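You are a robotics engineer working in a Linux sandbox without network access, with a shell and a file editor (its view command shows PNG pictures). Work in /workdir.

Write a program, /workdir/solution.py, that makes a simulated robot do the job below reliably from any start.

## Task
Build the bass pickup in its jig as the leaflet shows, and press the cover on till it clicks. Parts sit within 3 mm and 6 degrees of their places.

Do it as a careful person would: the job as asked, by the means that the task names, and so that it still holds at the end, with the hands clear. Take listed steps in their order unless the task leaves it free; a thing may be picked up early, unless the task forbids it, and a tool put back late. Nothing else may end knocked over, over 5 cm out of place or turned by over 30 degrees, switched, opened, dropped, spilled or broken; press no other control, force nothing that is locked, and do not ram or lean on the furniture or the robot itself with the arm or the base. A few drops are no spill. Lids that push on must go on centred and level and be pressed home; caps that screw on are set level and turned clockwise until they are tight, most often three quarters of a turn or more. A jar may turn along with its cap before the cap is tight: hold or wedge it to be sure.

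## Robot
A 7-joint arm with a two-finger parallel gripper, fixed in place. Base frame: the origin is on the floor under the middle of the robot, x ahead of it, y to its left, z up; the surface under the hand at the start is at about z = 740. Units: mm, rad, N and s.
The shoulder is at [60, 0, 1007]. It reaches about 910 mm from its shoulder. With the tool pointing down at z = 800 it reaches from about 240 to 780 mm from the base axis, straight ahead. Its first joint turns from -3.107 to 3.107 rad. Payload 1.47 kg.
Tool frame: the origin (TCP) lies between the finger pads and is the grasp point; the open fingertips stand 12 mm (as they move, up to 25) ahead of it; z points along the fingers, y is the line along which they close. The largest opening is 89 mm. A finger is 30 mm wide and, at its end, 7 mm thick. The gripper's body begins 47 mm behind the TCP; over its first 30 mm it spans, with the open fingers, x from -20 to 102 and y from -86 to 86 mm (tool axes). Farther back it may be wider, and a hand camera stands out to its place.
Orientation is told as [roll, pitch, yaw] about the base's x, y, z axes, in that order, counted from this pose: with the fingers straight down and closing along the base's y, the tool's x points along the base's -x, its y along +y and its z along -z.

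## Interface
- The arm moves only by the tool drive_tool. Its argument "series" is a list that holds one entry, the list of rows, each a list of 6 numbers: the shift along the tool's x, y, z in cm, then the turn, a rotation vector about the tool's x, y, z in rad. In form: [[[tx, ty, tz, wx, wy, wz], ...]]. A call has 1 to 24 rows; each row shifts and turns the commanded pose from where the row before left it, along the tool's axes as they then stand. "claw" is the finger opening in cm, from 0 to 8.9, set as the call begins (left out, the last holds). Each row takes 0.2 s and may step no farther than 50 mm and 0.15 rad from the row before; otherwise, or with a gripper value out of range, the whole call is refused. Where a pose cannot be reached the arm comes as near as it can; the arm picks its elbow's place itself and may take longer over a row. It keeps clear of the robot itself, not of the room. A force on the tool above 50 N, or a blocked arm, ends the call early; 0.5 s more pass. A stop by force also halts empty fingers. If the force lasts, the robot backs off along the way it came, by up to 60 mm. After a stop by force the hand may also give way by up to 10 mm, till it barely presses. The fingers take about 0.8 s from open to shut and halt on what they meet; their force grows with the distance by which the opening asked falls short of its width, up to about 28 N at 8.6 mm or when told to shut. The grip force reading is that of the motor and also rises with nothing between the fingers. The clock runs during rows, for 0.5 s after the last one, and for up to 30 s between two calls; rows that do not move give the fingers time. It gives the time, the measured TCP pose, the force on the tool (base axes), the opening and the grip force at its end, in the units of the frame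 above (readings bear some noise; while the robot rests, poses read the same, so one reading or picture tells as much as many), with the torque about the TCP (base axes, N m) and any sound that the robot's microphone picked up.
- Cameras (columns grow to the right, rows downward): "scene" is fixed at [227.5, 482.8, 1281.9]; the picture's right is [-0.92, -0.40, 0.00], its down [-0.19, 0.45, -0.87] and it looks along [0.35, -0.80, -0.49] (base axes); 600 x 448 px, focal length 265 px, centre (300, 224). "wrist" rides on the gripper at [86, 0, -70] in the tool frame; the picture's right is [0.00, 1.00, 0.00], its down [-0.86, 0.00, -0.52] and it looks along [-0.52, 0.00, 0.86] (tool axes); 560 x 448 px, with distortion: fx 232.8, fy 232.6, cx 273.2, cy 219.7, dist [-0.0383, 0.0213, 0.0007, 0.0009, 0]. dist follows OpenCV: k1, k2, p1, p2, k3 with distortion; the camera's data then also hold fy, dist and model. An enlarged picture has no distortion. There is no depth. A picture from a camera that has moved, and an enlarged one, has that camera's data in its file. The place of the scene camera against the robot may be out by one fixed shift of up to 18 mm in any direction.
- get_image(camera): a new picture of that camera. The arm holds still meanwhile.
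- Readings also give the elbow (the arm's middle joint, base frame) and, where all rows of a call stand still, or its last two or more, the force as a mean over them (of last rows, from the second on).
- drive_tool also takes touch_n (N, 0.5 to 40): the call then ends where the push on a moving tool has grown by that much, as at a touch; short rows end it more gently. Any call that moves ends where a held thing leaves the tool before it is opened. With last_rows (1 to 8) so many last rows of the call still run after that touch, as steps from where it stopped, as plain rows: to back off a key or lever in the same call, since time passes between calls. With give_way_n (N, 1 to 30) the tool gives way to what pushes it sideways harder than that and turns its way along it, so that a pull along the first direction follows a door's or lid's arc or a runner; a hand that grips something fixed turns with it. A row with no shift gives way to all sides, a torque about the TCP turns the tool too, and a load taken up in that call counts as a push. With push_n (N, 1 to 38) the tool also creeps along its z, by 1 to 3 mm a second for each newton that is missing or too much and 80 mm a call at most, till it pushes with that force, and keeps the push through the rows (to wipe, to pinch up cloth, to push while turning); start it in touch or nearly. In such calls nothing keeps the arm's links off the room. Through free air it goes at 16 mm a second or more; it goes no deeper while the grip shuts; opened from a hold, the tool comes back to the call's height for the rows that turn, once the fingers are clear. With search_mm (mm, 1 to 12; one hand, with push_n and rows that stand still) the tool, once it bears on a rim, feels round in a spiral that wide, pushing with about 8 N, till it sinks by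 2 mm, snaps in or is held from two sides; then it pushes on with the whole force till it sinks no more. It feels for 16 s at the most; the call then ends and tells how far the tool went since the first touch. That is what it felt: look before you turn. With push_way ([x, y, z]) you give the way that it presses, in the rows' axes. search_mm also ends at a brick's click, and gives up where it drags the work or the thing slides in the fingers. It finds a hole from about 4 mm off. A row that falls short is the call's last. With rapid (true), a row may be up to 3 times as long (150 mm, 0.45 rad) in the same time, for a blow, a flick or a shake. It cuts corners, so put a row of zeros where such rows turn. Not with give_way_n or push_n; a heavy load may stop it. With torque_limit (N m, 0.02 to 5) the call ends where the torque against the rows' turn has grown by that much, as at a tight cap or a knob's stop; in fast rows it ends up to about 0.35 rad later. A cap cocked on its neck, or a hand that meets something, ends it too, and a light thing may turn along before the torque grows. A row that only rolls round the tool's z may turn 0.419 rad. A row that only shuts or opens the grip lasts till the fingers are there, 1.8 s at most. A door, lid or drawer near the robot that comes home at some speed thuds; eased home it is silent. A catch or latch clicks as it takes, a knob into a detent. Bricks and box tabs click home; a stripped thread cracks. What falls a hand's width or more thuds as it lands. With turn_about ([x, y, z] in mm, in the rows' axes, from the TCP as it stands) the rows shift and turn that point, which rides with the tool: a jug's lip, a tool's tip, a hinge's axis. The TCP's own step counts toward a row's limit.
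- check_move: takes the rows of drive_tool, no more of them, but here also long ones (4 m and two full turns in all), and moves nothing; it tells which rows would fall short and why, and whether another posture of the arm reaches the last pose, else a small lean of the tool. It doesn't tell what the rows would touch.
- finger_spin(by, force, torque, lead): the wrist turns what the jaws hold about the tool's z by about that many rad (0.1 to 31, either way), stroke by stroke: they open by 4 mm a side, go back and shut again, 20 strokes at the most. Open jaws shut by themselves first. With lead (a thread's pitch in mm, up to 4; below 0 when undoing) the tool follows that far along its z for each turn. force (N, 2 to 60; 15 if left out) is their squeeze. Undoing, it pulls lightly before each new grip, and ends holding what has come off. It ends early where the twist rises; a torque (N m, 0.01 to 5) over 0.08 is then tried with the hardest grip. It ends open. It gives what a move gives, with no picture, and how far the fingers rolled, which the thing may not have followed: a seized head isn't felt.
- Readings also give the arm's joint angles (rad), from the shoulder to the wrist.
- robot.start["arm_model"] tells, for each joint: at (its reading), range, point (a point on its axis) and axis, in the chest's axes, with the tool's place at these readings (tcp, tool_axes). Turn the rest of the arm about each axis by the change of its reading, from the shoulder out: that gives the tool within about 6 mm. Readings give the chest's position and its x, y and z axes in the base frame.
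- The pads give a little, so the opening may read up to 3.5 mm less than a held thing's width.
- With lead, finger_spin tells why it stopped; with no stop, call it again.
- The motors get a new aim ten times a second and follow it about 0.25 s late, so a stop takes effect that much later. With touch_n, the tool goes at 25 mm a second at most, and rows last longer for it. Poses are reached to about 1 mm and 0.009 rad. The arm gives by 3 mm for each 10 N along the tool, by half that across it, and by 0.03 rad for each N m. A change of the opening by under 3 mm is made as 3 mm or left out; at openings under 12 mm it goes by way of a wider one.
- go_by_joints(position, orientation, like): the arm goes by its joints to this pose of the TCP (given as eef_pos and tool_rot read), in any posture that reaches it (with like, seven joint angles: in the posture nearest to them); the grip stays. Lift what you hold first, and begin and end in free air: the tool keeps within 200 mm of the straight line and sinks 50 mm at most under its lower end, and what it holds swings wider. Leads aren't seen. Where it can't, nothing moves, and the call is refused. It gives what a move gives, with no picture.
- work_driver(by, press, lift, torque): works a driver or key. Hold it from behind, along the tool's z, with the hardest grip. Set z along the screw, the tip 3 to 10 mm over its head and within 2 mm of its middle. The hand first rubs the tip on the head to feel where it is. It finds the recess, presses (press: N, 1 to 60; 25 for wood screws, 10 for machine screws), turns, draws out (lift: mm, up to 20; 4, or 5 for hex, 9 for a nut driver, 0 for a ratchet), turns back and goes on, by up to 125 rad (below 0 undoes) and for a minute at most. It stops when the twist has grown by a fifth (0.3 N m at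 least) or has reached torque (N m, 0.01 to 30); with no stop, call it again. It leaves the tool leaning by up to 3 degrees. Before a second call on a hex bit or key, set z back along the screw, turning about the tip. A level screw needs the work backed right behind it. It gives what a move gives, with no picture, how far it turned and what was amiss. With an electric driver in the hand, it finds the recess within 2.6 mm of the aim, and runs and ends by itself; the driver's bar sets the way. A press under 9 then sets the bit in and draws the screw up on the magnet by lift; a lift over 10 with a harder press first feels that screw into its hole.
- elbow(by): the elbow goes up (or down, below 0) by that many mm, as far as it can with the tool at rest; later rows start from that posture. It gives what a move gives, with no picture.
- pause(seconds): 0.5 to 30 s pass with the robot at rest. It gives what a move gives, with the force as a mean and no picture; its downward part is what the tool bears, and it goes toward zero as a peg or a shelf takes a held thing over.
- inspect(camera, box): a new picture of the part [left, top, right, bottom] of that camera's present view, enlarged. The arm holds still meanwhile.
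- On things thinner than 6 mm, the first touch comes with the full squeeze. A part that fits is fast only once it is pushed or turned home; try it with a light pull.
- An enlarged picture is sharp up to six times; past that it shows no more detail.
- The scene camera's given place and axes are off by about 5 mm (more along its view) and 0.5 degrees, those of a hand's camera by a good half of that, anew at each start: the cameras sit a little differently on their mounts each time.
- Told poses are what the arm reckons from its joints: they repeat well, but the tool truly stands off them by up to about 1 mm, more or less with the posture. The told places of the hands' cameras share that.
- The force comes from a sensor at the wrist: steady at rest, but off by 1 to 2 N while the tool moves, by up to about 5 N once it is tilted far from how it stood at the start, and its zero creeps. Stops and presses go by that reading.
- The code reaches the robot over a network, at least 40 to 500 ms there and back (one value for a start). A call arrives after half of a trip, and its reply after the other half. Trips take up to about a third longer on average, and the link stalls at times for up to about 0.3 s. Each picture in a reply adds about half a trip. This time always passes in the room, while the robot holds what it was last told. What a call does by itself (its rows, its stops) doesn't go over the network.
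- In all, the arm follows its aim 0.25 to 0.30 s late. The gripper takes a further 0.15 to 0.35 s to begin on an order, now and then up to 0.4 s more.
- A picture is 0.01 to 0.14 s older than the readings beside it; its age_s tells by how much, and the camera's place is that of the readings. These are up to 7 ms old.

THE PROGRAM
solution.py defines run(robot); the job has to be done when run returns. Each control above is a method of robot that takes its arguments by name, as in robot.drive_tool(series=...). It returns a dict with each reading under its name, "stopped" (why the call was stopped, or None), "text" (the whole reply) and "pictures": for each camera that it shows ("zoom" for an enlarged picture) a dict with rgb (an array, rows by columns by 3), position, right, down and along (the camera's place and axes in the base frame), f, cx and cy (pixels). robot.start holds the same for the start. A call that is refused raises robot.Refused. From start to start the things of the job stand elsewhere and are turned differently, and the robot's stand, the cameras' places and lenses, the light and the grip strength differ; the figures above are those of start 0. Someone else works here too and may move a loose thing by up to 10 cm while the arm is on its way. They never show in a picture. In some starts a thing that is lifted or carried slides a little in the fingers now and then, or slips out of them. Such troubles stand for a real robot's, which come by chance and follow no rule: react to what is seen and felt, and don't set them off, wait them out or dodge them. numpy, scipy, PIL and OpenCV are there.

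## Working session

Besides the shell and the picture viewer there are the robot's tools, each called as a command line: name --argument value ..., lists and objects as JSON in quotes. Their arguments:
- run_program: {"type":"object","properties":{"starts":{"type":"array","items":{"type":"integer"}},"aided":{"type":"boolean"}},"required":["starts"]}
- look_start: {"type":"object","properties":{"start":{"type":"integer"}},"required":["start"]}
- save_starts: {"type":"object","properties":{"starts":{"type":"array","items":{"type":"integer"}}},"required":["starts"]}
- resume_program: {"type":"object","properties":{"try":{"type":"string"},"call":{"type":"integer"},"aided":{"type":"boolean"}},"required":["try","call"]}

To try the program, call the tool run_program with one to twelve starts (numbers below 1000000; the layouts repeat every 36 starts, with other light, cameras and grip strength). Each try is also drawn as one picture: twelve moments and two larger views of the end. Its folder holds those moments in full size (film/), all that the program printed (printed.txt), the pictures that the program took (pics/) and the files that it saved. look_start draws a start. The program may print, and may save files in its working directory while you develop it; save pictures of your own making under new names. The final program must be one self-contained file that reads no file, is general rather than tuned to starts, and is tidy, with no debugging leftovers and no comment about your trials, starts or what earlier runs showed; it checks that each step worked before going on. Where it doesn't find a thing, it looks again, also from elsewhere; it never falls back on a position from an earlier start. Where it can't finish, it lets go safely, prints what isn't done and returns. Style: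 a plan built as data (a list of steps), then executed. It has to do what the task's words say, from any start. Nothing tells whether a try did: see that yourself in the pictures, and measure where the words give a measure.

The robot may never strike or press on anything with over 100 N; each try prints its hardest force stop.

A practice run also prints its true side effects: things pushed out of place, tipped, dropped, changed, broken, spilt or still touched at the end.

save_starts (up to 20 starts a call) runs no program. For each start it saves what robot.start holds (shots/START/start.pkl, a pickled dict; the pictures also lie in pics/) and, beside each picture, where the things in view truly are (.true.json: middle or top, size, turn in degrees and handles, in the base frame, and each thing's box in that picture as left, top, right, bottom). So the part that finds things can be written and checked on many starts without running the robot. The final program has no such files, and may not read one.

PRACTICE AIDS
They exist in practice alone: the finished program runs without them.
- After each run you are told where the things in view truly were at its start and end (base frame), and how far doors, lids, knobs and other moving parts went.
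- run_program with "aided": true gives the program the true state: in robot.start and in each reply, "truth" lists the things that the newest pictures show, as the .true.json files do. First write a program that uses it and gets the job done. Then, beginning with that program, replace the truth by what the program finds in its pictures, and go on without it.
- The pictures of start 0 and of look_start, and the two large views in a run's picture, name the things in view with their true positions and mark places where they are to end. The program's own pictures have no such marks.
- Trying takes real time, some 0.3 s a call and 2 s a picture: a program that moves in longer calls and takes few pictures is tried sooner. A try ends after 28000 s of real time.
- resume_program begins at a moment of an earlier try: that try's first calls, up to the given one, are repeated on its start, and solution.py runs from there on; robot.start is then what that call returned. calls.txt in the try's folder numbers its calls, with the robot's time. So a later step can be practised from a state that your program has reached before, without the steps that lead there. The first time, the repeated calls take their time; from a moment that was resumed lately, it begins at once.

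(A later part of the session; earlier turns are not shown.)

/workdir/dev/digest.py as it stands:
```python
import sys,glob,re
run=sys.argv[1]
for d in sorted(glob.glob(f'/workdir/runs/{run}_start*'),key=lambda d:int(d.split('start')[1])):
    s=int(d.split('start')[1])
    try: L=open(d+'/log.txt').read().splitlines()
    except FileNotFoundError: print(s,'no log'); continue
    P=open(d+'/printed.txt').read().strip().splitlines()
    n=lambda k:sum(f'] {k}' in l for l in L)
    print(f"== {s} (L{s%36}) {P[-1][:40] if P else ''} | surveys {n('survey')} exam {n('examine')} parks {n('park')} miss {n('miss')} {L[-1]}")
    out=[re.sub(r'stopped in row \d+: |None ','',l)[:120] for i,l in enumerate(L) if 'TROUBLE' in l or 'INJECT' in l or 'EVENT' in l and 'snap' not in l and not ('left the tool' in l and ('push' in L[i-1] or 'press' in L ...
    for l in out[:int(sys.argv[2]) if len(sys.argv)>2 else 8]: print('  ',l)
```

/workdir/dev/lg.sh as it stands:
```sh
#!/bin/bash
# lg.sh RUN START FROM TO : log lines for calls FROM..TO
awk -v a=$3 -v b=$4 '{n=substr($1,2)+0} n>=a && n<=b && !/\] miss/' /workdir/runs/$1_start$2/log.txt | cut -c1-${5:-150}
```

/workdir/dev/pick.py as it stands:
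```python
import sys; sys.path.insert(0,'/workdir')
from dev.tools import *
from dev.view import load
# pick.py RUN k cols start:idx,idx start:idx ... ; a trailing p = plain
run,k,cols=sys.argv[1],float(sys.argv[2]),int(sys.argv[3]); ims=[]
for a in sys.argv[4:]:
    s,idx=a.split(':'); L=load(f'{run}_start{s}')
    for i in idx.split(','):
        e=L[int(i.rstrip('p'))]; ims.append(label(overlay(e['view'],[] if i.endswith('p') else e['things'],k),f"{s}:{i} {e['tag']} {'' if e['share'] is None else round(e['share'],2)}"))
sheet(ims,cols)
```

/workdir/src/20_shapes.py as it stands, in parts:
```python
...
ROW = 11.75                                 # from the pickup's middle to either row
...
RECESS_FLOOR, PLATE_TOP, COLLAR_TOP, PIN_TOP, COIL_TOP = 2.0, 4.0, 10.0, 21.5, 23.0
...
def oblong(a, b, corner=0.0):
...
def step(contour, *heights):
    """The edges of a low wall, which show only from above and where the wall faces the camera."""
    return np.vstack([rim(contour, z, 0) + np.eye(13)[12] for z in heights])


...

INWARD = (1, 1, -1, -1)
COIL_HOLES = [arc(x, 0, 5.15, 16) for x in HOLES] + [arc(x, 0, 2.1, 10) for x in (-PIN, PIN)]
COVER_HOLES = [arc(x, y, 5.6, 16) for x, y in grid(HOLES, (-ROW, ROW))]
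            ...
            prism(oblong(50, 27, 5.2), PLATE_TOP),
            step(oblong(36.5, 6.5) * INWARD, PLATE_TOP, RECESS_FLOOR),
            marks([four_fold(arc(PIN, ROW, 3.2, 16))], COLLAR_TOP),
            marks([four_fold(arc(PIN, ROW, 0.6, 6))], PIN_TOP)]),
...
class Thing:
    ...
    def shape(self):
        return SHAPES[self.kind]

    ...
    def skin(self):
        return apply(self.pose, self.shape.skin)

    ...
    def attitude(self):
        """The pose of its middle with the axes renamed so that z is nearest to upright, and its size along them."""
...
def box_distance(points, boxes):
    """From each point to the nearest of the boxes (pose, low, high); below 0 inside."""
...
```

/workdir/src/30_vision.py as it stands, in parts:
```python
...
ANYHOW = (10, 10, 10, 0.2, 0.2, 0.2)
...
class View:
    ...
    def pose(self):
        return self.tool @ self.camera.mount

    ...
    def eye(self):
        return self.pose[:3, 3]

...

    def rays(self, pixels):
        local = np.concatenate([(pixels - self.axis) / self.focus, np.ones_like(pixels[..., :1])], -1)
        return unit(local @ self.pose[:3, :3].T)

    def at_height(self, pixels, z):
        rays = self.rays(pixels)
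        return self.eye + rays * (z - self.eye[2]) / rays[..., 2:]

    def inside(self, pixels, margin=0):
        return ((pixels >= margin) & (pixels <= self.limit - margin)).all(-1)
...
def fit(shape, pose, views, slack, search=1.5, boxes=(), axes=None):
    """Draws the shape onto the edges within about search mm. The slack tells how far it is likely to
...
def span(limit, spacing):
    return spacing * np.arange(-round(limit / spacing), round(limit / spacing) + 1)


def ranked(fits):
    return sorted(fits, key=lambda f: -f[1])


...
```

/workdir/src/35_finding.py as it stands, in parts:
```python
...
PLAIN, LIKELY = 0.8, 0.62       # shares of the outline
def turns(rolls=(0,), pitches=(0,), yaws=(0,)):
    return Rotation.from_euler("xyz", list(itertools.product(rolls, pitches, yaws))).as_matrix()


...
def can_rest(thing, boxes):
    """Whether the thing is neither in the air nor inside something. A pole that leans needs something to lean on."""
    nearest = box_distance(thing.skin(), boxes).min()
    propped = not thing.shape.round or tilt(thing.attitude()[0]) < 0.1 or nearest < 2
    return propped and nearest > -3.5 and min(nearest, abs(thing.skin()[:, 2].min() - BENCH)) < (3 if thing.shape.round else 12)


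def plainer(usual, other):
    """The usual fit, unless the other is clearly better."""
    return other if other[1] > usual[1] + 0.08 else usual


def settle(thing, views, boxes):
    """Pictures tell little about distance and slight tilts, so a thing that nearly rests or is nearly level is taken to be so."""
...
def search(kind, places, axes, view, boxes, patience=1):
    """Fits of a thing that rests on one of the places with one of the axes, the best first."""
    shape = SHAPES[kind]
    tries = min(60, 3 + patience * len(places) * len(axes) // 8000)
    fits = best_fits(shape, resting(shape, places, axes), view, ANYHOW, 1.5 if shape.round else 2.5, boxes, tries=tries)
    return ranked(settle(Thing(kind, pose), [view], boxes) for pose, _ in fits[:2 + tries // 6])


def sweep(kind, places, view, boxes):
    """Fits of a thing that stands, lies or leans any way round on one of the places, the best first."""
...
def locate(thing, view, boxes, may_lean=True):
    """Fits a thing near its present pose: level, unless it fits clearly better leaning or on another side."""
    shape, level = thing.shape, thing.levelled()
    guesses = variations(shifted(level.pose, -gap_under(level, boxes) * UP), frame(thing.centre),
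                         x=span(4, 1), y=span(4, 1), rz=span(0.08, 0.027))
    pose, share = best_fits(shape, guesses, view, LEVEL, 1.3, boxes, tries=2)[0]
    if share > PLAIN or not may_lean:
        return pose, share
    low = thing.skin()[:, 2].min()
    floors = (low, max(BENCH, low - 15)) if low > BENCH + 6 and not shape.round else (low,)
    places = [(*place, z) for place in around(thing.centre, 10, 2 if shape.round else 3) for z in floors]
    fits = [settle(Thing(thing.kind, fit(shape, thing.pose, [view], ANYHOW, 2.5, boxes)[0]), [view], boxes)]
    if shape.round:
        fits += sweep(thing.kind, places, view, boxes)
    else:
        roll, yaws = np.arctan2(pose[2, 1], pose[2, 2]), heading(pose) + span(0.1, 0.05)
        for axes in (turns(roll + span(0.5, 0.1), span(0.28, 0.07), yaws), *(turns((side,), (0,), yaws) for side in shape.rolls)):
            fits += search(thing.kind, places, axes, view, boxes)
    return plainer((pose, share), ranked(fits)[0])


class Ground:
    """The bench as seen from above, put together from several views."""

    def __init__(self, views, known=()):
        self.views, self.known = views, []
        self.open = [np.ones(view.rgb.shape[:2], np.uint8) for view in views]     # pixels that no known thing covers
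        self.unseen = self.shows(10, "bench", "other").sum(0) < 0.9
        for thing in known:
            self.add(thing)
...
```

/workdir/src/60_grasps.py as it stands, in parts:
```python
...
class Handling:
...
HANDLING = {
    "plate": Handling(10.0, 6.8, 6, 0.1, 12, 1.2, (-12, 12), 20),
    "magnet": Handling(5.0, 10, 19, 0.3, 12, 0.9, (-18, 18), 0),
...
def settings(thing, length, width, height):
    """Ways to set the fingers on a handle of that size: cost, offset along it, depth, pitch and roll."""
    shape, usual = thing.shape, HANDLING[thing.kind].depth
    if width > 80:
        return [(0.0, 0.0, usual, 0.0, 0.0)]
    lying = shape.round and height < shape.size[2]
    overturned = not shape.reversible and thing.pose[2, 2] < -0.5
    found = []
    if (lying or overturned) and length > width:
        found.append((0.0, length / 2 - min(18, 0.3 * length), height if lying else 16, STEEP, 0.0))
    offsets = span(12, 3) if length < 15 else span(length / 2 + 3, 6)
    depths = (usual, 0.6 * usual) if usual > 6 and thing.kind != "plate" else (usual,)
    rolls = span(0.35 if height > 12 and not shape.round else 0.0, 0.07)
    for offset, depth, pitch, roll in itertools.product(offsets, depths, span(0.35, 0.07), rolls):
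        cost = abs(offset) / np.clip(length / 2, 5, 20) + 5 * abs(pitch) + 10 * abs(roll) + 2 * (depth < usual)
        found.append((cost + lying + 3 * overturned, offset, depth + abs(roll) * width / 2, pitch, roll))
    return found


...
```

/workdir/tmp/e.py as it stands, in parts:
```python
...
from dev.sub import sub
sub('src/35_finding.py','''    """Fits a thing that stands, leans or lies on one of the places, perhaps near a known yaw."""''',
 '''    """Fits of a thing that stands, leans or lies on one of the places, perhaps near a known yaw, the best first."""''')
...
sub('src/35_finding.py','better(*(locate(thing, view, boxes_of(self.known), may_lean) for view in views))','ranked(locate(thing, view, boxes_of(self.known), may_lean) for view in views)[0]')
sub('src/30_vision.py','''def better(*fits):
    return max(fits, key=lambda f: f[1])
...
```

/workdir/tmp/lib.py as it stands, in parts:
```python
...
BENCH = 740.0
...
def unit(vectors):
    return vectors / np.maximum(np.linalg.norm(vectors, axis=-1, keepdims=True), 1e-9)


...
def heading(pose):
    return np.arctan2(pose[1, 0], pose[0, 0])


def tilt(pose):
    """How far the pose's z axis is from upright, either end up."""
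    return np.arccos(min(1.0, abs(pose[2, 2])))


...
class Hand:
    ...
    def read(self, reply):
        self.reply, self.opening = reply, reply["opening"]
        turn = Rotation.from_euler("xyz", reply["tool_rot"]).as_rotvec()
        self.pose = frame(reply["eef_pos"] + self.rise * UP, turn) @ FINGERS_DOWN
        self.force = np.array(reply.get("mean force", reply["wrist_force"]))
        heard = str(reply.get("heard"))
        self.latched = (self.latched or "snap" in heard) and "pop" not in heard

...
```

View /workdir/tmp/a.png

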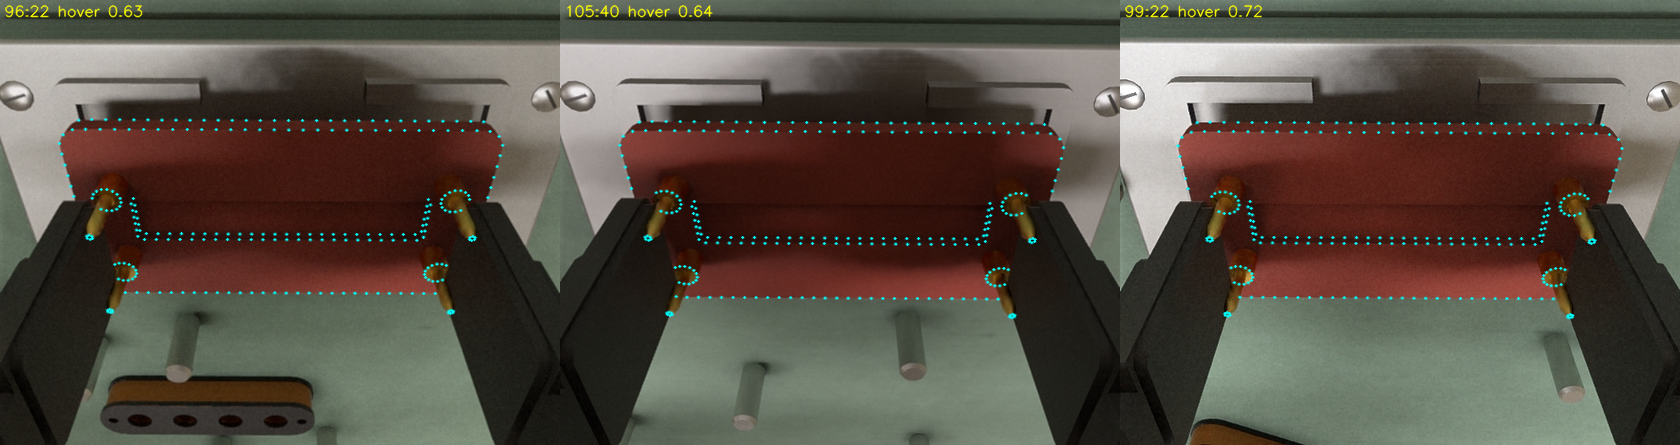

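```bash
cd /workdir && cp -r src old/src_e && python3 - <<'E'
import sys; sys.path.insert(0,'/workdir')
from dev.sub import sub
f='src/20_shapes.py'
sub(f,"""            step(oblong(36.5, 6.5) * INWARD, PLATE_TOP, RECESS_FLOOR),
""","")
sub(f,"INWARD = (1, 1, -1, -1)\n","")
f='src/30_vision.py'
sub(f,'''    def at_height(self, pixels, z):
        rays = self.rays(pixels)
        return self.eye + rays * (z - self.eye[2]) / rays[..., 2:]

''','')
sub(f,'''    def rays(self, pixels):
        local = np.concatenate([(pixels - self.axis) / self.focus, np.ones_like(pixels[..., :1])], -1)
        return unit(local @ self.pose[:3, :3].T)

''','')
f='src/35_finding.py'
sub(f,'''    nearest = box_distance(thing.skin(), boxes).min()
    propped = not thing.shape.round or tilt(thing.attitude()[0]) < 0.1 or nearest < 2
    return propped and nearest > -3.5 and min(nearest, abs(thing.skin()[:, 2].min() - BENCH)) < (3 if thing.shape.round else 12)
''','''    nearest, height = box_distance(thing.skin(), boxes).min(), thing.skin()[:, 2].min() - BENCH
    propped = not thing.shape.round or tilt(thing.attitude()[0]) < 0.1 or nearest < 2
    return propped and nearest > -3.5 and height > -5 and min(nearest, abs(height)) < (3 if thing.shape.round else 12)
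''')
s=open(f).read()
a=s.index("    fits = [settle(Thing(thing.kind, fit(shape, thing.pose"); b=s.index("class Ground")
s=s[:a]+'''    as_it_was = settle(Thing(thing.kind, fit(shape, thing.pose, [view], ANYHOW, 2.5, boxes)[0]), [view], boxes)
    if shape.round:
        return plainer((pose, share), ranked([as_it_was, *sweep(thing.kind, places, view, boxes)])[0])
    yaws = heading(pose) + span(0.1, 0.05)
    leaning = turns(np.arctan2(pose[2, 1], pose[2, 2]) + span(0.5, 0.1), span(0.28, 0.07), yaws)
    best = plainer((pose, share), ranked([as_it_was, *search(thing.kind, places, leaning, view, boxes)])[0])
    for roll in shape.rolls:
        if best[1] < PLAIN:
            best = plainer(best, search(thing.kind, places, turns((roll,), (0,), yaws), view, boxes)[0])
    return best


'''+s[b:]
open(f,'w').write(s)
f='src/60_grasps.py'
sub(f,"""        return [(0.0, 0.0, usual, 0.0, 0.0)]
""","""        return [(5 * abs(pitch), 0.0, usual - ROW * abs(pitch), pitch, 0.0) for pitch in span(0.21, 0.07)]
""")
sub(f,"Handling(10.0, 6.8, 6, 0.1, 12,","Handling(10.0, 6.8, 6, 0.25, 12,")
E
python3 tmp/t1.py | cut -c1-140; python3 dev/evalplan.py 33; dev/build.sh dev/inject.py
```

```text
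020_start58 195 0.8 [0.8, 0.8, 0.33, 0.31] [647.92 -49.86 769.97] yaw 89.6 tilt 21.5 0.93 34.9s
020_start58 223 0.8 [0.8, 0.44, 0.42, 0.41] [647.99 -49.9  770.1 ] yaw 89.7 tilt 21.2 0.93 84.3s
020_start43 188 0.76 [0.76, 0.76, 0.76, 0.76] [ 719.38 -165.96  761.99] yaw 89.3 tilt 0.1 -1.0 31.8s
019_start39 73 0.99 [0.99, 0.99, 0.74, 0.73] [446.  -51.  761.5] yaw 44.2 tilt 0.0 -1.0 9.6s
020_start56 199 0.51 0.82 [ 384.58 -207.8   746.  ] yaw 53.6 tilt 90.0 3.3s
020_start49 102 0.58 0.92 [541.79 -75.56 759.01] yaw -74.1 tilt 3.2 3.3s
33 2s plate c0.8 lean8 x2 o7  | magnet c0.8 lean4 x-0 o10 
1623 solution.py
```

run_program --starts '[110,112,114,116,119,123,125,126]'

```text
start 110: the program ran to its end; ended at 634 s after 288 calls; force stops 0; side effects: none; picture: runs/025_start110/film.png
truly, at the start (base frame, mm): pickup base plate middle [452.0, -185.0, 751.0], turned 113.0 degrees; ceramic bar magnet middle [399.0, -274.0, 744.0], turned -167.0 degrees; wound bass coil middle [767.0, -259.0, 746.0], turned -98.0 degrees; wound bass coil middle [694.0, -97.0, 746.0], turned -29.0 degrees; steel pole piece middle [704.0, 104.0, 751.0], turned -97.0 degrees; steel pole piece middle [582.0, 132.0, 751.0], turned -102.0 degrees; steel pole piece middle [635.0, 129.0, 751.0], turned -105.0 degrees; steel pole piece middle [673.0, -231.0, 751.0], turned -13.0 degrees; steel pole piece middle [383.0, 63.0, 751.0], turned 124.0 degrees; bass pickup cover middle [422.0, -46.0, 751.0], turned -83.0 degrees; plate rest middle [532.0, -310.0, 745.0], turned -90.0 degrees
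truly, at the end (base frame, mm): pickup base plate middle [597.0, -150.0, 767.0], turned 90.0 degrees; ceramic bar magnet middle [546.0, -180.0, 744.0], turned -91.0 degrees; wound bass coil middle [767.0, -259.0, 746.0], turned -98.0 degrees; wound bass coil middle [694.0, -97.0, 746.0], turned -29.0 degrees; steel pole piece middle [673.0, -9.0, 751.0], turned -39.0 degrees; steel pole piece middle [514.0, -48.0, 745.0], turned -76.0 degrees; steel pole piece middle [673.0, -231.0, 751.0], turned -13.0 degrees; steel pole piece middle [383.0, 63.0, 751.0], turned 124.0 degrees; bass pickup cover middle [422.0, -46.0, 751.0], turned -83.0 degrees; plate rest middle [532.0, -310.0, 745.0], turned -90.0 degrees; pole piece stand middle [557.0, 35.0, 748.0], turned -90.0 degrees; pickup leaflet middle [934.0, -192.0, 873.0], turned -90.0 degrees
Not done: magnet into the plate's recess; far coil onto its pins; near coil onto its pins; pole 1 into the far coil; pole 3 into the far coil; pole 2 into the near coil; cover over the coils; press the cover till it clicks

start 112: the program ran to its end; ended at 2346 s after 797 calls; force stops 0; side effects: none; picture: runs/025_start112/film.png
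truly, at the start (base frame, mm): pickup base plate middle [548.0, -271.0, 751.0], turned -44.0 degrees; ceramic bar magnet middle [638.0, 132.0, 744.0], turned -136.0 degrees; wound bass coil middle [671.0, -132.0, 746.0], turned -91.0 degrees; wound bass coil middle [681.0, -242.0, 746.0], turned -156.0 degrees; steel pole piece middle [600.0, -30.0, 751.0], turned 31.0 degrees; steel pole piece middle [670.0, 288.0, 751.0], turned 123.0 degrees; steel pole piece middle [420.0, -8.0, 751.0], turned -58.0 degrees; steel pole piece middle [631.0, -31.0, 751.0], turned 64.0 degrees; steel pole piece middle [462.0, 25.0, 751.0], turned 65.0 degrees; steel pole piece middle [672.0, 38.0, 751.0], turned -62.0 degrees; steel pole piece middle [584.0, 227.0, 751.0], turned -31.0 degrees; bass pickup cover middle [324.0, 207.0, 751.0], turned 55.0 degrees; plate rest middle [482.0, -160.0, 745.0], turned -90.0 degrees
truly, at the end (base frame, mm): pickup base plate middle [547.0, 0.0, 767.0], turned 90.0 degrees; wound bass coil middle [535.0, 0.0, 772.0], turned -90.0 degrees; wound bass coil middle [560.0, 0.0, 772.0], turned -90.0 degrees; steel pole piece middle [627.0, -23.0, 745.0], turned 108.0 degrees; steel pole piece middle [722.0, 73.0, 751.0], turned 23.0 degrees; steel pole piece middle [560.0, 10.0, 771.0], turned 106.0 degrees; steel pole piece middle [453.0, -48.0, 745.0], turned -141.0 degrees; steel pole piece middle [631.0, -32.0, 751.0], turned 63.0 degrees; steel pole piece middle [560.0, -29.0, 771.0], turned 51.0 degrees; steel pole piece middle [535.0, -10.0, 771.0], turned -77.0 degrees; steel pole piece middle [584.0, 227.0, 751.0], turned -31.0 degrees; bass pickup cover middle [547.0, 0.0, 771.0], turned -90.0 degrees; plate rest middle [482.0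, -160.0, 745.0], turned -90.0 degrees; pole piece stand middle [507.0, 185.0, 748.0], turned -90.0 degrees; pickup leaflet middle [874.0, -37.0, 873.0], turned -90.0 degrees
The pickup is built.

start 114: the program ran to its end; ended at 1208 s after 512 calls; force stops 0; side effects: none; picture: runs/025_start114/film.png
truly, at the start (base frame, mm): pickup base plate middle [368.0, -178.0, 751.0], turned 12.0 degrees; ceramic bar magnet middle [419.0, 52.0, 744.0], turned -106.0 degrees; wound bass coil middle [603.0, -291.0, 746.0], turned 68.0 degrees; wound bass coil middle [675.0, -281.0, 746.0], turned -87.0 degrees; steel pole piece middle [469.0, -107.0, 751.0], turned 40.0 degrees; steel pole piece middle [715.0, -37.0, 751.0], turned -81.0 degrees; steel pole piece middle [630.0, -112.0, 751.0], turned -29.0 degrees; steel pole piece middle [691.0, 169.0, 751.0], turned -179.0 degrees; steel pole piece middle [374.0, -44.0, 751.0], turned 141.0 degrees; steel pole piece middle [578.0, -171.0, 751.0], turned 65.0 degrees; steel pole piece middle [314.0, 55.0, 751.0], turned 13.0 degrees; steel pole piece middle [696.0, -88.0, 751.0], turned 119.0 degrees; bass pickup cover middle [666.0, 68.0, 751.0], turned 167.0 degrees; plate rest middle [482.0, -210.0, 745.0], turned -90.0 degrees; pole piece stand middle [507.0, 135.0, 748.0], turned -90.0 degrees
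truly, at the end (base frame, mm): pickup base plate middle [547.0, -50.0, 767.0], turned 90.0 degrees; wound bass coil middle [535.0, -50.0, 772.0], turned -90.0 degrees; bass pickup cover middle [570.0, -49.0, 778.0], turned 88.0 degrees; brass tuner nut middle [638.0, 480.0, 763.0], turned -90.0 degrees; tuner washer middle [596.0, 480.0, 761.0], turned -90.0 degrees; brass tuner nut middle [638.0, 520.0, 763.0], turned -90.0 degrees; tuner washer middle [596.0, 520.0, 761.0], turned -90.0 degrees; brass tuner nut middle [638.0, 560.0, 763.0], turned -90.0 degrees; fretted maple neck middle [712.0, 608.0, 755.0], turned -90.0 degrees; tuner washer middle [596.0, 560.0, 761.0], turned -90.0 degrees; washer peg board middle [617.0, 580.0, 751.0], turned -90.0 degrees; pole piece stand middle [507.0, 135.0, 748.0], turned -90.0 degrees; tuner leaflet middle [885.0, 680.0, 873.0], turned -90.0 degrees
Not done: cover over the coils; press the cover till it clicks

start 116: the program ran to its end; ended at 716 s after 334 calls; force stops 0; side effects: none; picture: runs/025_start116/film.png
truly, at the start (base frame, mm): pickup base plate middle [685.0, -7.0, 751.0], turned 71.0 degrees; ceramic bar magnet middle [405.0, -76.0, 744.0], turned -45.0 degrees; wound bass coil middle [558.0, -255.0, 746.0], turned -84.0 degrees; wound bass coil middle [635.0, -322.0, 746.0], turned -27.0 degrees; steel pole piece middle [333.0, 55.0, 751.0], turned 36.0 degrees; steel pole piece middle [619.0, 31.0, 751.0], turned 44.0 degrees; steel pole piece middle [424.0, 227.0, 751.0], turned -136.0 degrees; steel pole piece middle [666.0, -172.0, 751.0], turned -131.0 degrees; steel pole piece middle [413.0, 125.0, 751.0], turned 167.0 degrees; steel pole piece middle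 [681.0, -243.0, 751.0], turned -159.0 degrees; steel pole piece middle [600.0, 209.0, 751.0], turned 132.0 degrees; bass pickup cover middle [647.0, 101.0, 751.0], turned -173.0 degrees; pole piece stand middle [507.0, 85.0, 748.0], turned -90.0 degrees; tuner washer middle [596.0, 430.0, 761.0], turned -90.0 degrees; brass tuner nut middle [638.0, 430.0, 763.0], turned -90.0 degrees; tuner washer middle [596.0, 470.0, 761.0], turned -90.0 degrees
truly, at the end (base frame, mm): pickup base plate middle [548.0, -100.0, 767.0], turned 90.0 degrees; wound bass coil middle [536.0, -100.0, 772.0], turned -90.0 degrees; wound bass coil middle [560.0, -100.0, 772.0], turned -90.0 degrees; steel pole piece middle [559.0, -129.0, 771.0], turned 74.0 degrees; steel pole piece middle [619.0, 31.0, 751.0], turned 44.0 degrees; steel pole piece middle [535.0, -110.0, 771.0], turned -168.0 degrees; steel pole piece middle [666.0, -172.0, 751.0], turned -131.0 degrees; steel pole piece middle [512.0, -2.0, 745.0], turned -46.0 degrees; steel pole piece middle [681.0, -243.0, 751.0], turned -159.0 degrees; steel pole piece middle [600.0, 209.0, 751.0], turned 132.0 degrees; steel pole piece middle [560.0, -90.0, 771.0], turned 160.0 degrees; bass pickup cover middle [548.0, -100.0, 771.0], turned 90.0 degrees; plate rest middle [482.0, -260.0, 745.0], turned -90.0 degrees; pole piece stand middle [507.0, 85.0, 748.0], turned -90.0 degrees; pickup leaflet middle [868.0, -163.0, 873.0], turned -93.0 degrees
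The pickup is built.

start 119: the program ran to its end; ended at 1387 s after 598 calls; force stops 0; side effects: none; picture: runs/025_start119/film.png
truly, at the start (base frame, mm): pickup base plate middle [407.0, -205.0, 751.0], turned -70.0 degrees; ceramic bar magnet middle [481.0, 10.0, 744.0], turned -165.0 degrees; wound bass coil middle [722.0, -67.0, 746.0], turned 145.0 degrees; wound bass coil middle [646.0, -201.0, 746.0], turned -98.0 degrees; steel pole piece middle [472.0, -62.0, 751.0], turned 72.0 degrees; steel pole piece middle [457.0, 83.0, 751.0], turned 67.0 degrees; steel pole piece middle [384.0, 83.0, 751.0], turned -157.0 degrees; steel pole piece middle [547.0, -146.0, 751.0], turned 165.0 degrees; steel pole piece middle [461.0, 175.0, 751.0], turned 26.0 degrees; steel pole piece middle [712.0, 9.0, 751.0], turned -113.0 degrees; bass pickup cover middle [701.0, 138.0, 751.0], turned 34.0 degrees; pole piece stand middle [557.0, 135.0, 748.0], turned -90.0 degrees; tuner washer middle [646.0, 480.0, 761.0], turned -90.0 degrees
truly, at the end (base frame, mm): pickup base plate middle [597.0, -49.0, 767.0], turned -90.0 degrees; wound bass coil middle [609.0, -50.0, 772.0], turned 90.0 degrees; wound bass coil middle [586.0, -49.0, 772.0], turned -90.0 degrees; steel pole piece middle [609.0, -78.0, 771.0], turned 81.0 degrees; steel pole piece middle [457.0, 83.0, 751.0], turned 67.0 degrees; steel pole piece middle [585.0, -59.0, 771.0], turned -162.0 degrees; steel pole piece middle [555.0, -159.0, 745.0], turned -145.0 degrees; steel pole piece middle [695.0, 39.0, 751.0], turned -147.0 degrees; steel pole piece middle [609.0, -40.0, 771.0], turned 20.0 degrees; steel pole piece middle [712.0, 9.0, 751.0], turned -113.0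 degrees; steel pole piece middle [748.0, 47.0, 751.0], turned -158.0 degrees; bass pickup cover middle [597.0, -49.0, 771.0], turned -90.0 degrees; plate rest middle [532.0, -210.0, 745.0], turned -90.0 degrees; pole piece stand middle [557.0, 135.0, 748.0], turned -90.0 degrees; pickup leaflet middle [925.0, -57.0, 873.0], turned -91.0 degrees
The pickup is built.

start 123: the program ran to its end; ended at 2100 s after 858 calls; force stops 0; side effects: none; picture: runs/025_start123/film.png
truly, at the start (base frame, mm): pickup base plate middle [442.0, -30.0, 751.0], turned 94.0 degrees; ceramic bar magnet middle [693.0, 114.0, 744.0], turned 20.0 degrees; wound bass coil middle [617.0, -236.0, 746.0], turned -178.0 degrees; wound bass coil middle [716.0, -59.0, 746.0], turned 53.0 degrees; steel pole piece middle [377.0, 26.0, 751.0], turned 69.0 degrees; steel pole piece middle [447.0, 128.0, 751.0], turned 38.0 degrees; steel pole piece middle [522.0, 68.0, 751.0], turned 71.0 degrees; steel pole piece middle [710.0, 38.0, 751.0], turned -30.0 degrees; steel pole piece middle [673.0, 35.0, 751.0], turned 91.0 degrees; steel pole piece middle [463.0, 290.0, 751.0], turned -143.0 degrees; steel pole piece middle [465.0, 241.0, 751.0], turned -3.0 degrees; bass pickup cover middle [680.0, 241.0, 751.0], turned 109.0 degrees; pole piece stand middle [557.0, 185.0, 748.0], turned -90.0 degrees
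truly, at the end (base frame, mm): pickup base plate middle [597.0, 0.0, 767.0], turned 90.0 degrees; wound bass coil middle [585.0, 0.0, 772.0], turned -90.0 degrees; wound bass coil middle [608.0, 0.0, 772.0], turned 90.0 degrees; steel pole piece middle [585.0, -10.0, 771.0], turned -1.0 degrees; steel pole piece middle [608.0, -29.0, 771.0], turned 11.0 degrees; steel pole piece middle [522.0, 68.0, 751.0], turned 71.0 degrees; steel pole piece middle [710.0, 38.0, 751.0], turned -30.0 degrees; steel pole piece middle [693.0, 42.0, 745.0], turned 89.0 degrees; steel pole piece middle [608.0, 10.0, 771.0], turned 180.0 degrees; steel pole piece middle [465.0, 241.0, 751.0], turned -3.0 degrees; bass pickup cover middle [597.0, 0.0, 771.0], turned 90.0 degrees; plate rest middle [532.0, -160.0, 745.0], turned -90.0 degrees; pole piece stand middle [557.0, 185.0, 748.0], turned -90.0 degrees; pickup leaflet middle [919.0, 18.0, 873.0], turned -87.0 degrees
The pickup is built.

start 125: the program ran to its end; ended at 1393 s after 513 calls; force stops 0; side effects: none; picture: runs/025_start125/film.png
truly, at the start (base frame, mm): pickup base plate middle [433.0, -241.0, 751.0], turned 52.0 degrees; ceramic bar magnet middle [409.0, 39.0, 744.0], turned -161.0 degrees; wound bass coil middle [593.0, -293.0, 746.0], turned -5.0 degrees; wound bass coil middle [758.0, -106.0, 746.0], turned -55.0 degrees; steel pole piece middle [486.0, 1.0, 751.0], turned -155.0 degrees; steel pole piece middle [673.0, -51.0, 751.0], turned 70.0 degrees; steel pole piece middle [735.0, 142.0, 751.0], turned 43.0 degrees; steel pole piece middle [667.0, -203.0, 751.0], turned -116.0 degrees; steel pole piece middle [632.0, -174.0, 751.0], turned -19.0 degrees; steel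 pole piece middle [747.0, 88.0, 751.0], turned 9.0 degrees; steel pole piece middle [671.0, -23.0, 751.0], turned -30.0 degrees; steel pole piece middle [466.0, -78.0, 751.0], turned -159.0 degrees; bass pickup cover middle [688.0, 228.0, 751.0], turned 161.0 degrees; pole piece stand middle [557.0, 135.0, 748.0], turned -90.0 degrees; tuner washer middle [646.0, 480.0, 761.0], turned -90.0 degrees
truly, at the end (base frame, mm): pickup base plate middle [598.0, -50.0, 767.0], turned 90.0 degrees; wound bass coil middle [586.0, -50.0, 772.0], turned 90.0 degrees; wound bass coil middle [610.0, -50.0, 772.0], turned -90.0 degrees; steel pole piece middle [610.0, -40.0, 771.0], turned -165.0 degrees; steel pole piece middle [723.0, -52.0, 745.0], turned 89.0 degrees; steel pole piece middle [682.0, 73.0, 745.0], turned 134.0 degrees; steel pole piece middle [610.0, -78.0, 771.0], turned -50.0 degrees; steel pole piece middle [586.0, -59.0, 771.0], turned 11.0 degrees; steel pole piece middle [694.0, -22.0, 745.0], turned -90.0 degrees; steel pole piece middle [468.0, -76.0, 745.0], turned 162.0 degrees; bass pickup cover middle [598.0, -50.0, 771.0], turned 90.0 degrees; plate rest middle [532.0, -210.0, 745.0], turned -90.0 degrees; pole piece stand middle [557.0, 135.0, 748.0], turned -90.0 degrees; pickup leaflet middle [911.0, -26.0, 873.0], turned -89.0 degrees
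The pickup is built.

start 126: the program ran to its end; ended at 1183 s after 488 calls; force stops 0; side effects: none; picture: runs/025_start126/film.png
truly, at the start (base frame, mm): pickup base plate middle [362.0, -237.0, 751.0], turned 81.0 degrees; ceramic bar magnet middle [446.0, -76.0, 744.0], turned -172.0 degrees; wound bass coil middle [698.0, -355.0, 746.0], turned 113.0 degrees; wound bass coil middle [701.0, -150.0, 746.0], turned 123.0 degrees; steel pole piece middle [448.0, 151.0, 751.0], turned -87.0 degrees; steel pole piece middle [634.0, -125.0, 751.0], turned 112.0 degrees; steel pole piece middle [444.0, -254.0, 751.0], turned 37.0 degrees; steel pole piece middle [686.0, 113.0, 751.0], turned 135.0 degrees; steel pole piece middle [393.0, -120.0, 751.0], turned -178.0 degrees; steel pole piece middle [380.0, 168.0, 751.0], turned -32.0 degrees; steel pole piece middle [613.0, 119.0, 751.0], turned -35.0 degrees; steel pole piece middle [523.0, -256.0, 751.0], turned -46.0 degrees; bass pickup cover middle [617.0, 10.0, 751.0], turned 77.0 degrees; plate rest middle [482.0, -310.0, 745.0], turned -90.0 degrees; pole piece stand middle [507.0, 35.0, 748.0], turned -90.0 degrees
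truly, at the end (base frame, mm): pickup base plate middle [547.0, -150.0, 767.0], turned 90.0 degrees; wound bass coil middle [534.0, -150.0, 772.0], turned 90.0 degrees; wound bass coil middle [558.0, -150.0, 772.0], turned 90.0 degrees; steel pole piece middle [558.0, -140.0, 771.0], turned -71.0 degrees; steel pole piece middle [634.0, -125.0, 751.0], turned 112.0 degrees; steel pole piece middle [444.0, -254.0, 751.0], turned 37.0 degrees; steel pole piece middle [558.0, -178.0, 771.0], turned -153.0 degrees; steel pole piece middle [535.0, -159.0, 771.0], turned -46.0 degrees; steel pole piece middle [613.0, 119.0, 751.0], turned -35.0 degrees; steel pole piece middle [523.0, -256.0, 751.0], turned -46.0 degrees; bass pickup cover middle [547.0, -150.0, 771.0], turned 90.0 degrees; plate rest middle [482.0, -310.0, 745.0], turned -90.0 degrees; pole piece stand middle [507.0, 35.0, 748.0], turned -90.0 degrees; pickup leaflet middle [869.0, -97.0, 873.0], turned -90.0 degrees
The pickup is built.
```

```bash
cd /workdir; python3 dev/digest.py 025 14 | cut -c1-140
```

```text
== 110 (L2) Not done: magnet into the plate's recess | surveys 4 exam 9 parks 0 miss 0 [288 p105] cpu 150
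   [65 p24] INJECT plate [ 523.8 -167.9  804.8] jig [ 597.3 -149.7  748. ]
   [68 p24] TROUBLE plate into the jig the plate is not in the fingers
   [157 p57] INJECT magnet [ 541.1 -184.4  821.7] jig [ 597.3 -149.7  748. ]
   [160 p57] TROUBLE magnet into the plate's recess the magnet is not in the fingers
   [228 p84] TROUBLE magnet into the plate's recess the magnet is not where it was
   [287 p105] TROUBLE magnet into the plate's recess the magnet is not where it was
== 112 (L4) The pickup is built. | surveys 7 exam 37 parks 2 miss 3 [797 p272] cpu 831
   [99 p33] INJECT magnet [591.4  65.2 820.3] jig [546.9  -0.  748. ]
   [102 p33] TROUBLE magnet into the plate's recess the magnet is not in the fingers
   [175 p60] INJECT magnet [569.3  51.8 820. ] jig [546.9  -0.  748. ]
   [178 p60] TROUBLE magnet into the plate's recess the magnet is not in the fingers
   [266 p87] INJECT coil [573.  -17.6 823.7] jig [546.9  -0.  748. ]
   [269 p87] TROUBLE far coil onto its pins the coil is not in the fingers
   [403 p133] INJECT coil [551.3 -34.5 822.7] jig [546.9  -0.  748. ]
   [408 p133] TROUBLE near coil onto its pins the arm does not get there
   [522 p177] INJECT pole [499.3 -18.6 831.3] jig [546.9  -0.  748. ]
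   [525 p177] TROUBLE pole 1 into the far coil the pole is not in the fingers
   [664 p225] INJECT cover [517.8  27.7 830.3] jig [546.9  -0.  748. ]
   [667 p225] TROUBLE cover over the coils the cover is not in the fingers
== 114 (L6) Not done: cover over the coils; press th | surveys 6 exam 8 parks 2 miss 3 [512 p162] cpu 317
   [58 p21] INJECT plate [525.9 -63.8 804.5] jig [546.6 -49.3 748. ]
   [61 p21] TROUBLE plate into the jig the plate is not in the fingers
   [150 p48] TROUBLE far coil onto its pins the coil is not where it was
   [242 p72] INJECT pole [554.  -78.1 830.9] jig [546.6 -49.3 748. ]
   [245 p72] TROUBLE pole 1 into the far coil the pole is not in the fingers
   [298 p93] INJECT pole [546.  -75.1 831.5] jig [546.6 -49.3 748. ]
   [301 p93] TROUBLE pole 1 into the far coil the pole is not in the fingers
   [450 p137] INJECT cover [565.5 -30.7 827.8] jig [546.6 -49.3 748. ]
   [455 p137] TROUBLE cover over the coils the arm does not get there
   [511 p162] TROUBLE cover over the coils the cover is not where it was
== 116 (L8) The pickup is built. | surveys 3 exam 2 parks 1 miss 0 [334 p88] cpu 145
   [144 p33] INJECT pole [ 539.4 -115.6  832.4] jig [ 546.5 -100.5  748. ]
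   [147 p33] TROUBLE pole 1 into the far coil the pole is not in the fingers
   [229 p59] INJECT pole [512.7 -24.3 835.1] jig [ 546.5 -100.5  748. ]
   [232 p59] TROUBLE pole 3 into the far coil the pole is not in the fingers
== 119 (L11) The pickup is built. | surveys 6 exam 13 parks 3 miss 0 [598 p181] cpu 276
   [58 p21] INJECT plate [536.  -98.5 803.6] jig [596.8 -49.9 748. ]
   [61 p21] TROUBLE plate into the jig the plate is not in the fingers
   [121 p46] INJECT plate [550.6 -72.  811.2] jig [596.8 -49.9 748. ]
   [124 p46] TROUBLE plate into the jig the plate is not in the fingers
   [232 p78] EVENT the held thing left the tool [564.7, -33.8, 819.5]
   [232 p78] INJECT magnet [564.7 -33.8 819.6] jig [596.8 -49.9 748. ]
   [235 p78] TROUBLE magnet into the plate's recess the magnet is not in the fingers
   [303 p102] INJECT magnet [ 414.4 -132.   811.9] jig [596.8 -49.9 748. ]
   [306 p102] TROUBLE magnet into the plate's recess the magnet is not in the fingers
   [457 p138] INJECT pole [576.1   4.7 835.4] jig [596.8 -49.9 748. ]
   [460 p138] TROUBLE pole 3 into the far coil the pole is not in the fingers
== 123 (L15) The pickup is built. | surveys 9 exam 31 parks 1 miss 3 [857 p291] cpu 709
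   [58 p21] INJECT plate [547.2  -9.2 803.7] jig [597.4   0.3 748. ]
   [61 p21] TROUBLE plate into the jig the plate is not in the fingers
   [107 p39] INJECT plate [519.2 -10.3 813.2] jig [597.4   0.3 748. ]
   [110 p39] TROUBLE plate into the jig the plate is not in the fingers
   [184 p63] INJECT magnet [634.4  44.7 819.6] jig [597.4   0.3 748. ]
   [187 p63] TROUBLE magnet into the plate's recess the magnet is not in the fingers
   [283 p101] INJECT magnet [664.9  54.  820.9] jig [597.4   0.3 748. ]
   [286 p101] TROUBLE magnet into the plate's recess the magnet is not in the fingers
   [352 p124] EVENT refused go_by_joints it found no way there; nothing moved
   [356 p125] EVENT thud the held thing left the tool [400.7, -99.6, 939.6]
   [358 p125] TROUBLE magnet into the plate's recess the pole is not in the fingers
   [492 p171] INJECT coil [644.3 -19.  822.9] jig [597.4   0.3 748. ]
   [495 p171] TROUBLE far coil onto its pins the coil is not in the fingers
   [652 p220] INJECT pole [602.7  23.1 834.8] jig [597.4   0.3 748. ]
== 125 (L17) The pickup is built. | surveys 5 exam 15 parks 1 miss 2 [513 p163] cpu 319
   [102 p27] INJECT coil [625.4 -50.7 821. ] jig [597.6 -49.9 748. ]
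   [105 p27] TROUBLE far coil onto its pins the coil is not in the fingers
   [217 p63] INJECT pole [536.7 -79.1 831.8] jig [597.6 -49.9 748. ]
   [220 p63] TROUBLE pole 1 into the far coil the pole is not in the fingers
   [287 p90] INJECT pole [612.2 -89.2 832.2] jig [597.6 -49.9 748. ]
   [290 p90] TROUBLE pole 1 into the far coil the pole is not in the fingers
   [408 p128] EVENT the held thing left the tool [672.6, 57.2, 833.4]
   [409 p128] TROUBLE pole 2 into the near coil the pole is not in the fingers
== 126 (L18) The pickup is built. | surveys 5 exam 6 parks 2 miss 0 [488 p138] cpu 349
   [62 p21] INJECT plate [ 466.7 -188.1  802.4] jig [ 547.2 -150.2  748. ]
   [65 p21] TROUBLE plate into the jig the plate is not in the fingers
   [135 p42] INJECT magnet [477.6 -98.4 818.5] jig [ 547.2 -150.2  748. ]
   [138 p42] TROUBLE magnet into the plate's recess the magnet is not in the fingers
   [211 p65] INJECT magnet [ 546.6 -151.8  820.4] jig [ 547.2 -150.2  748. ]
   [214 p65] TROUBLE magnet into the plate's recess the magnet is not in the fingers
   [374 p106] INJECT pole [ 546.6 -107.2  836.2] jig [ 547.2 -150.2  748. ]
   [377 p106] TROUBLE pole 3 into the far coil the pole is not in the fingers
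```

```bash
cd /workdir && dev/lg.sh 025 110 200 288 200 | grep -v "examine pole"; echo; dev/lg.sh 025 114 450 512 220| grep -v "examine pole"; grep miss runs/025_start114/log.txt | cut -c1-260; echo; dev/lg.sh 025 123 340 358 170; python3 dev/pick.py 025 0.9 3 110:84,105,84p 114:162,162p 123:124
```

```text
[201 p70] unwound [0.513, 0.044, 0.133, 1.894, 0.0, 1.206, -0.922]
[226 p83] survey jig(597,-150,0) stand(556,37,0) cover(422,-44,0) rest(533,-308,0) coil(694,-97,0) coil(768,-259,0) magnet(546,-178,0) pole(383,65,0) pole(635,132,0) pole(704,104,0) pole(582,134,0) po
[228 p84] look magnet [ 546.4 -180.   740. ] yaw 89.0 tilt 0.0 0.62 moved [-0.  -2.2  0. ]
[228 p84] TROUBLE magnet into the plate's recess the magnet is not where it was
[231 p85] placed magnet 0.66 [-1.1  0.6  8.2] [1.2 0.6 9. ]
[233 p85] press -7.1 [-0.4  0.4  1. ] [0.8 0.2]
[236 p85] press -7.1 [-0.4  0.   1.1] [ 0.4 -0. ]
[237 p85] push 7 -8.6 [-2.3  1.   5.6] False
[241 p85] press -7.9 [-0.5  0.4  0.7] [0.5 0.3]
[269 p97] unwind [-0.482, 0.428, 1.395, 1.784, -0.438, 1.306, -0.552]
[271 p97] unwound [0.599, 0.12, 0.108, 1.801, -0.014, 1.225, -0.857]
[285 p104] survey jig(597,-150,0) stand(557,37,0) cover(422,-44,0) rest(532,-310,0) coil(695,-95,0) coil(767,-258,0) magnet(546,-178,0) pole(674,-228,0) pole(383,65,0) pole(673,-8,0) pole(703,106,0) p
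[287 p105] look magnet [ 547.3 -180.6  741.7] yaw 89.2 tilt 7.1 0.61 moved [ 1.2 -2.9  1.7]
[287 p105] TROUBLE magnet into the plate's recess the magnet is not where it was
[288 p105] cpu 150

[450 p137] INJECT cover [565.5 -30.7 827.8] jig [546.6 -49.3 748. ]
[455 p137] TROUBLE cover over the coils the arm does not get there
[459 p138] placed cover 0.24 [-1.2  0.  -0.9] [1.6 0.4 1.9]
[486 p150] unwind [-0.702, 0.298, 1.487, 1.883, -0.316, 1.25, -0.684]
[488 p150] unwound [0.532, 0.045, 0.117, 1.89, -0.005, 1.206, -0.92]
[509 p161] survey jig(547,-49,0) stand(507,134,0) cover(709,380,5) rest(480,-208,0) pole(696,-88,0) pole(630,-112,0) pole(312,56,0) pole(579,-170,0) pole(538,-157,90)
[511 p162] look cover [708.5 376.8 755.5] yaw 88.3 tilt 7.4 0.33 moved [-0.8 -2.   0.6]
[511 p162] TROUBLE cover over the coils the cover is not where it was
[512 p162] cpu 317
[453 p137] miss [-0.1 -1.4 -3.2] [ 0. -0.  0.] [0.482, 0.326, -0.6, 2.142, 0.272, 0.742, 1.278] time: 1056.8 eef_pos: [548.0, -49.3, 823.2] tool_rot: [-0.005, 0.0, 1.567] wrist_force: [0.6, -1.5, 5.7] torque: [0.08, 0.07, 0.0] opening: 0.0 finger_force: 22.5 j
[454 p137] miss [-0.3 -1.8 -3.2] [ 0. -0.  0.] [0.482, 0.328, -0.6, 2.14, 0.274, 0.742, 1.278] time: 1057.9 eef_pos: [548.4, -49.1, 823.2] tool_rot: [-0.005, 0.0, 1.569] wrist_force: [1.7, -0.7, 8.8] torque: [0.21, 0.03, 0.0] opening: 0.0 finger_force: 23.1 jo
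[455 p137] miss [-0.3 -1.7 -2.9] [ 0. -0. -0.] [0.482, 0.326, -0.599, 2.143, 0.272, 0.737, 1.269] time: 1059.1 eef_pos: [548.3, -49.1, 822.9] tool_rot: [-0.007, 0.0, 1.578] wrist_force: [1.6, 0.1, 13.4] torque: [0.16, 0.0, 0.0] opening: 0.0 finger_force: 23.1 

[340 p121] examine pole 1 [681.8  34.8 744.7] yaw 89.0 tilt 90.0 0.88
[340 p121] survey jig(597,0,0) stand(558,185,0) cover(681,241,0) rest(532,-160,0) coil(717,-58,0) coil(617,-237,0) magnet(655,34,0) pole(378,27,0) pole(447,129,0) pole(46
[342 p122] look magnet [654.8  33.6 740. ] yaw 88.1 tilt 0.0 0.71 moved [ 0.1 -0.3  0. ]
[344 p123] look pole [652.1 -18.8 740. ] yaw -21.9 tilt 0.0 0.84 moved [-0.6 -0.3  0. ]
[346 p124] look pole [652.3 -18.5 740. ] yaw -34.7 tilt 0.0 0.87 moved [0.2 0.3 0. ]
[348 p124] down cost 2.0 lean 0 twist 1.5 open 20 floor False [-0.6  0.4  0. ] [ 0.2  0.1 -0.6]
[349 p124] grip 9.2 [ 0.2  0.2 -0.5]
[351 p124] unwind [1.531, 0.375, -1.758, 2.623, 0.604, 0.681, 1.124]
[352 p124] EVENT refused go_by_joints it found no way there; nothing moved
[353 p124] unwound [1.548, 0.361, -1.777, 2.627, 0.59, 0.677, 1.133]
[354 p125] hover pole 0.76 slid [ 0.   0.2 -0.1] [ 1.9 -7.1  0.2]
[355 p125] unwind [1.515, 0.354, -1.731, 2.625, 0.578, 0.658, 1.152]
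[356 p125] EVENT thud stopped in row 6: the held thing left the tool [400.7, -99.6, 939.6]
[358 p125] unwound [-0.586, -0.077, 0.311, 2.656, 0.038, 0.557, 1.543]
[358 p125] TROUBLE magnet into the plate's recess the pole is not in the fingers
```

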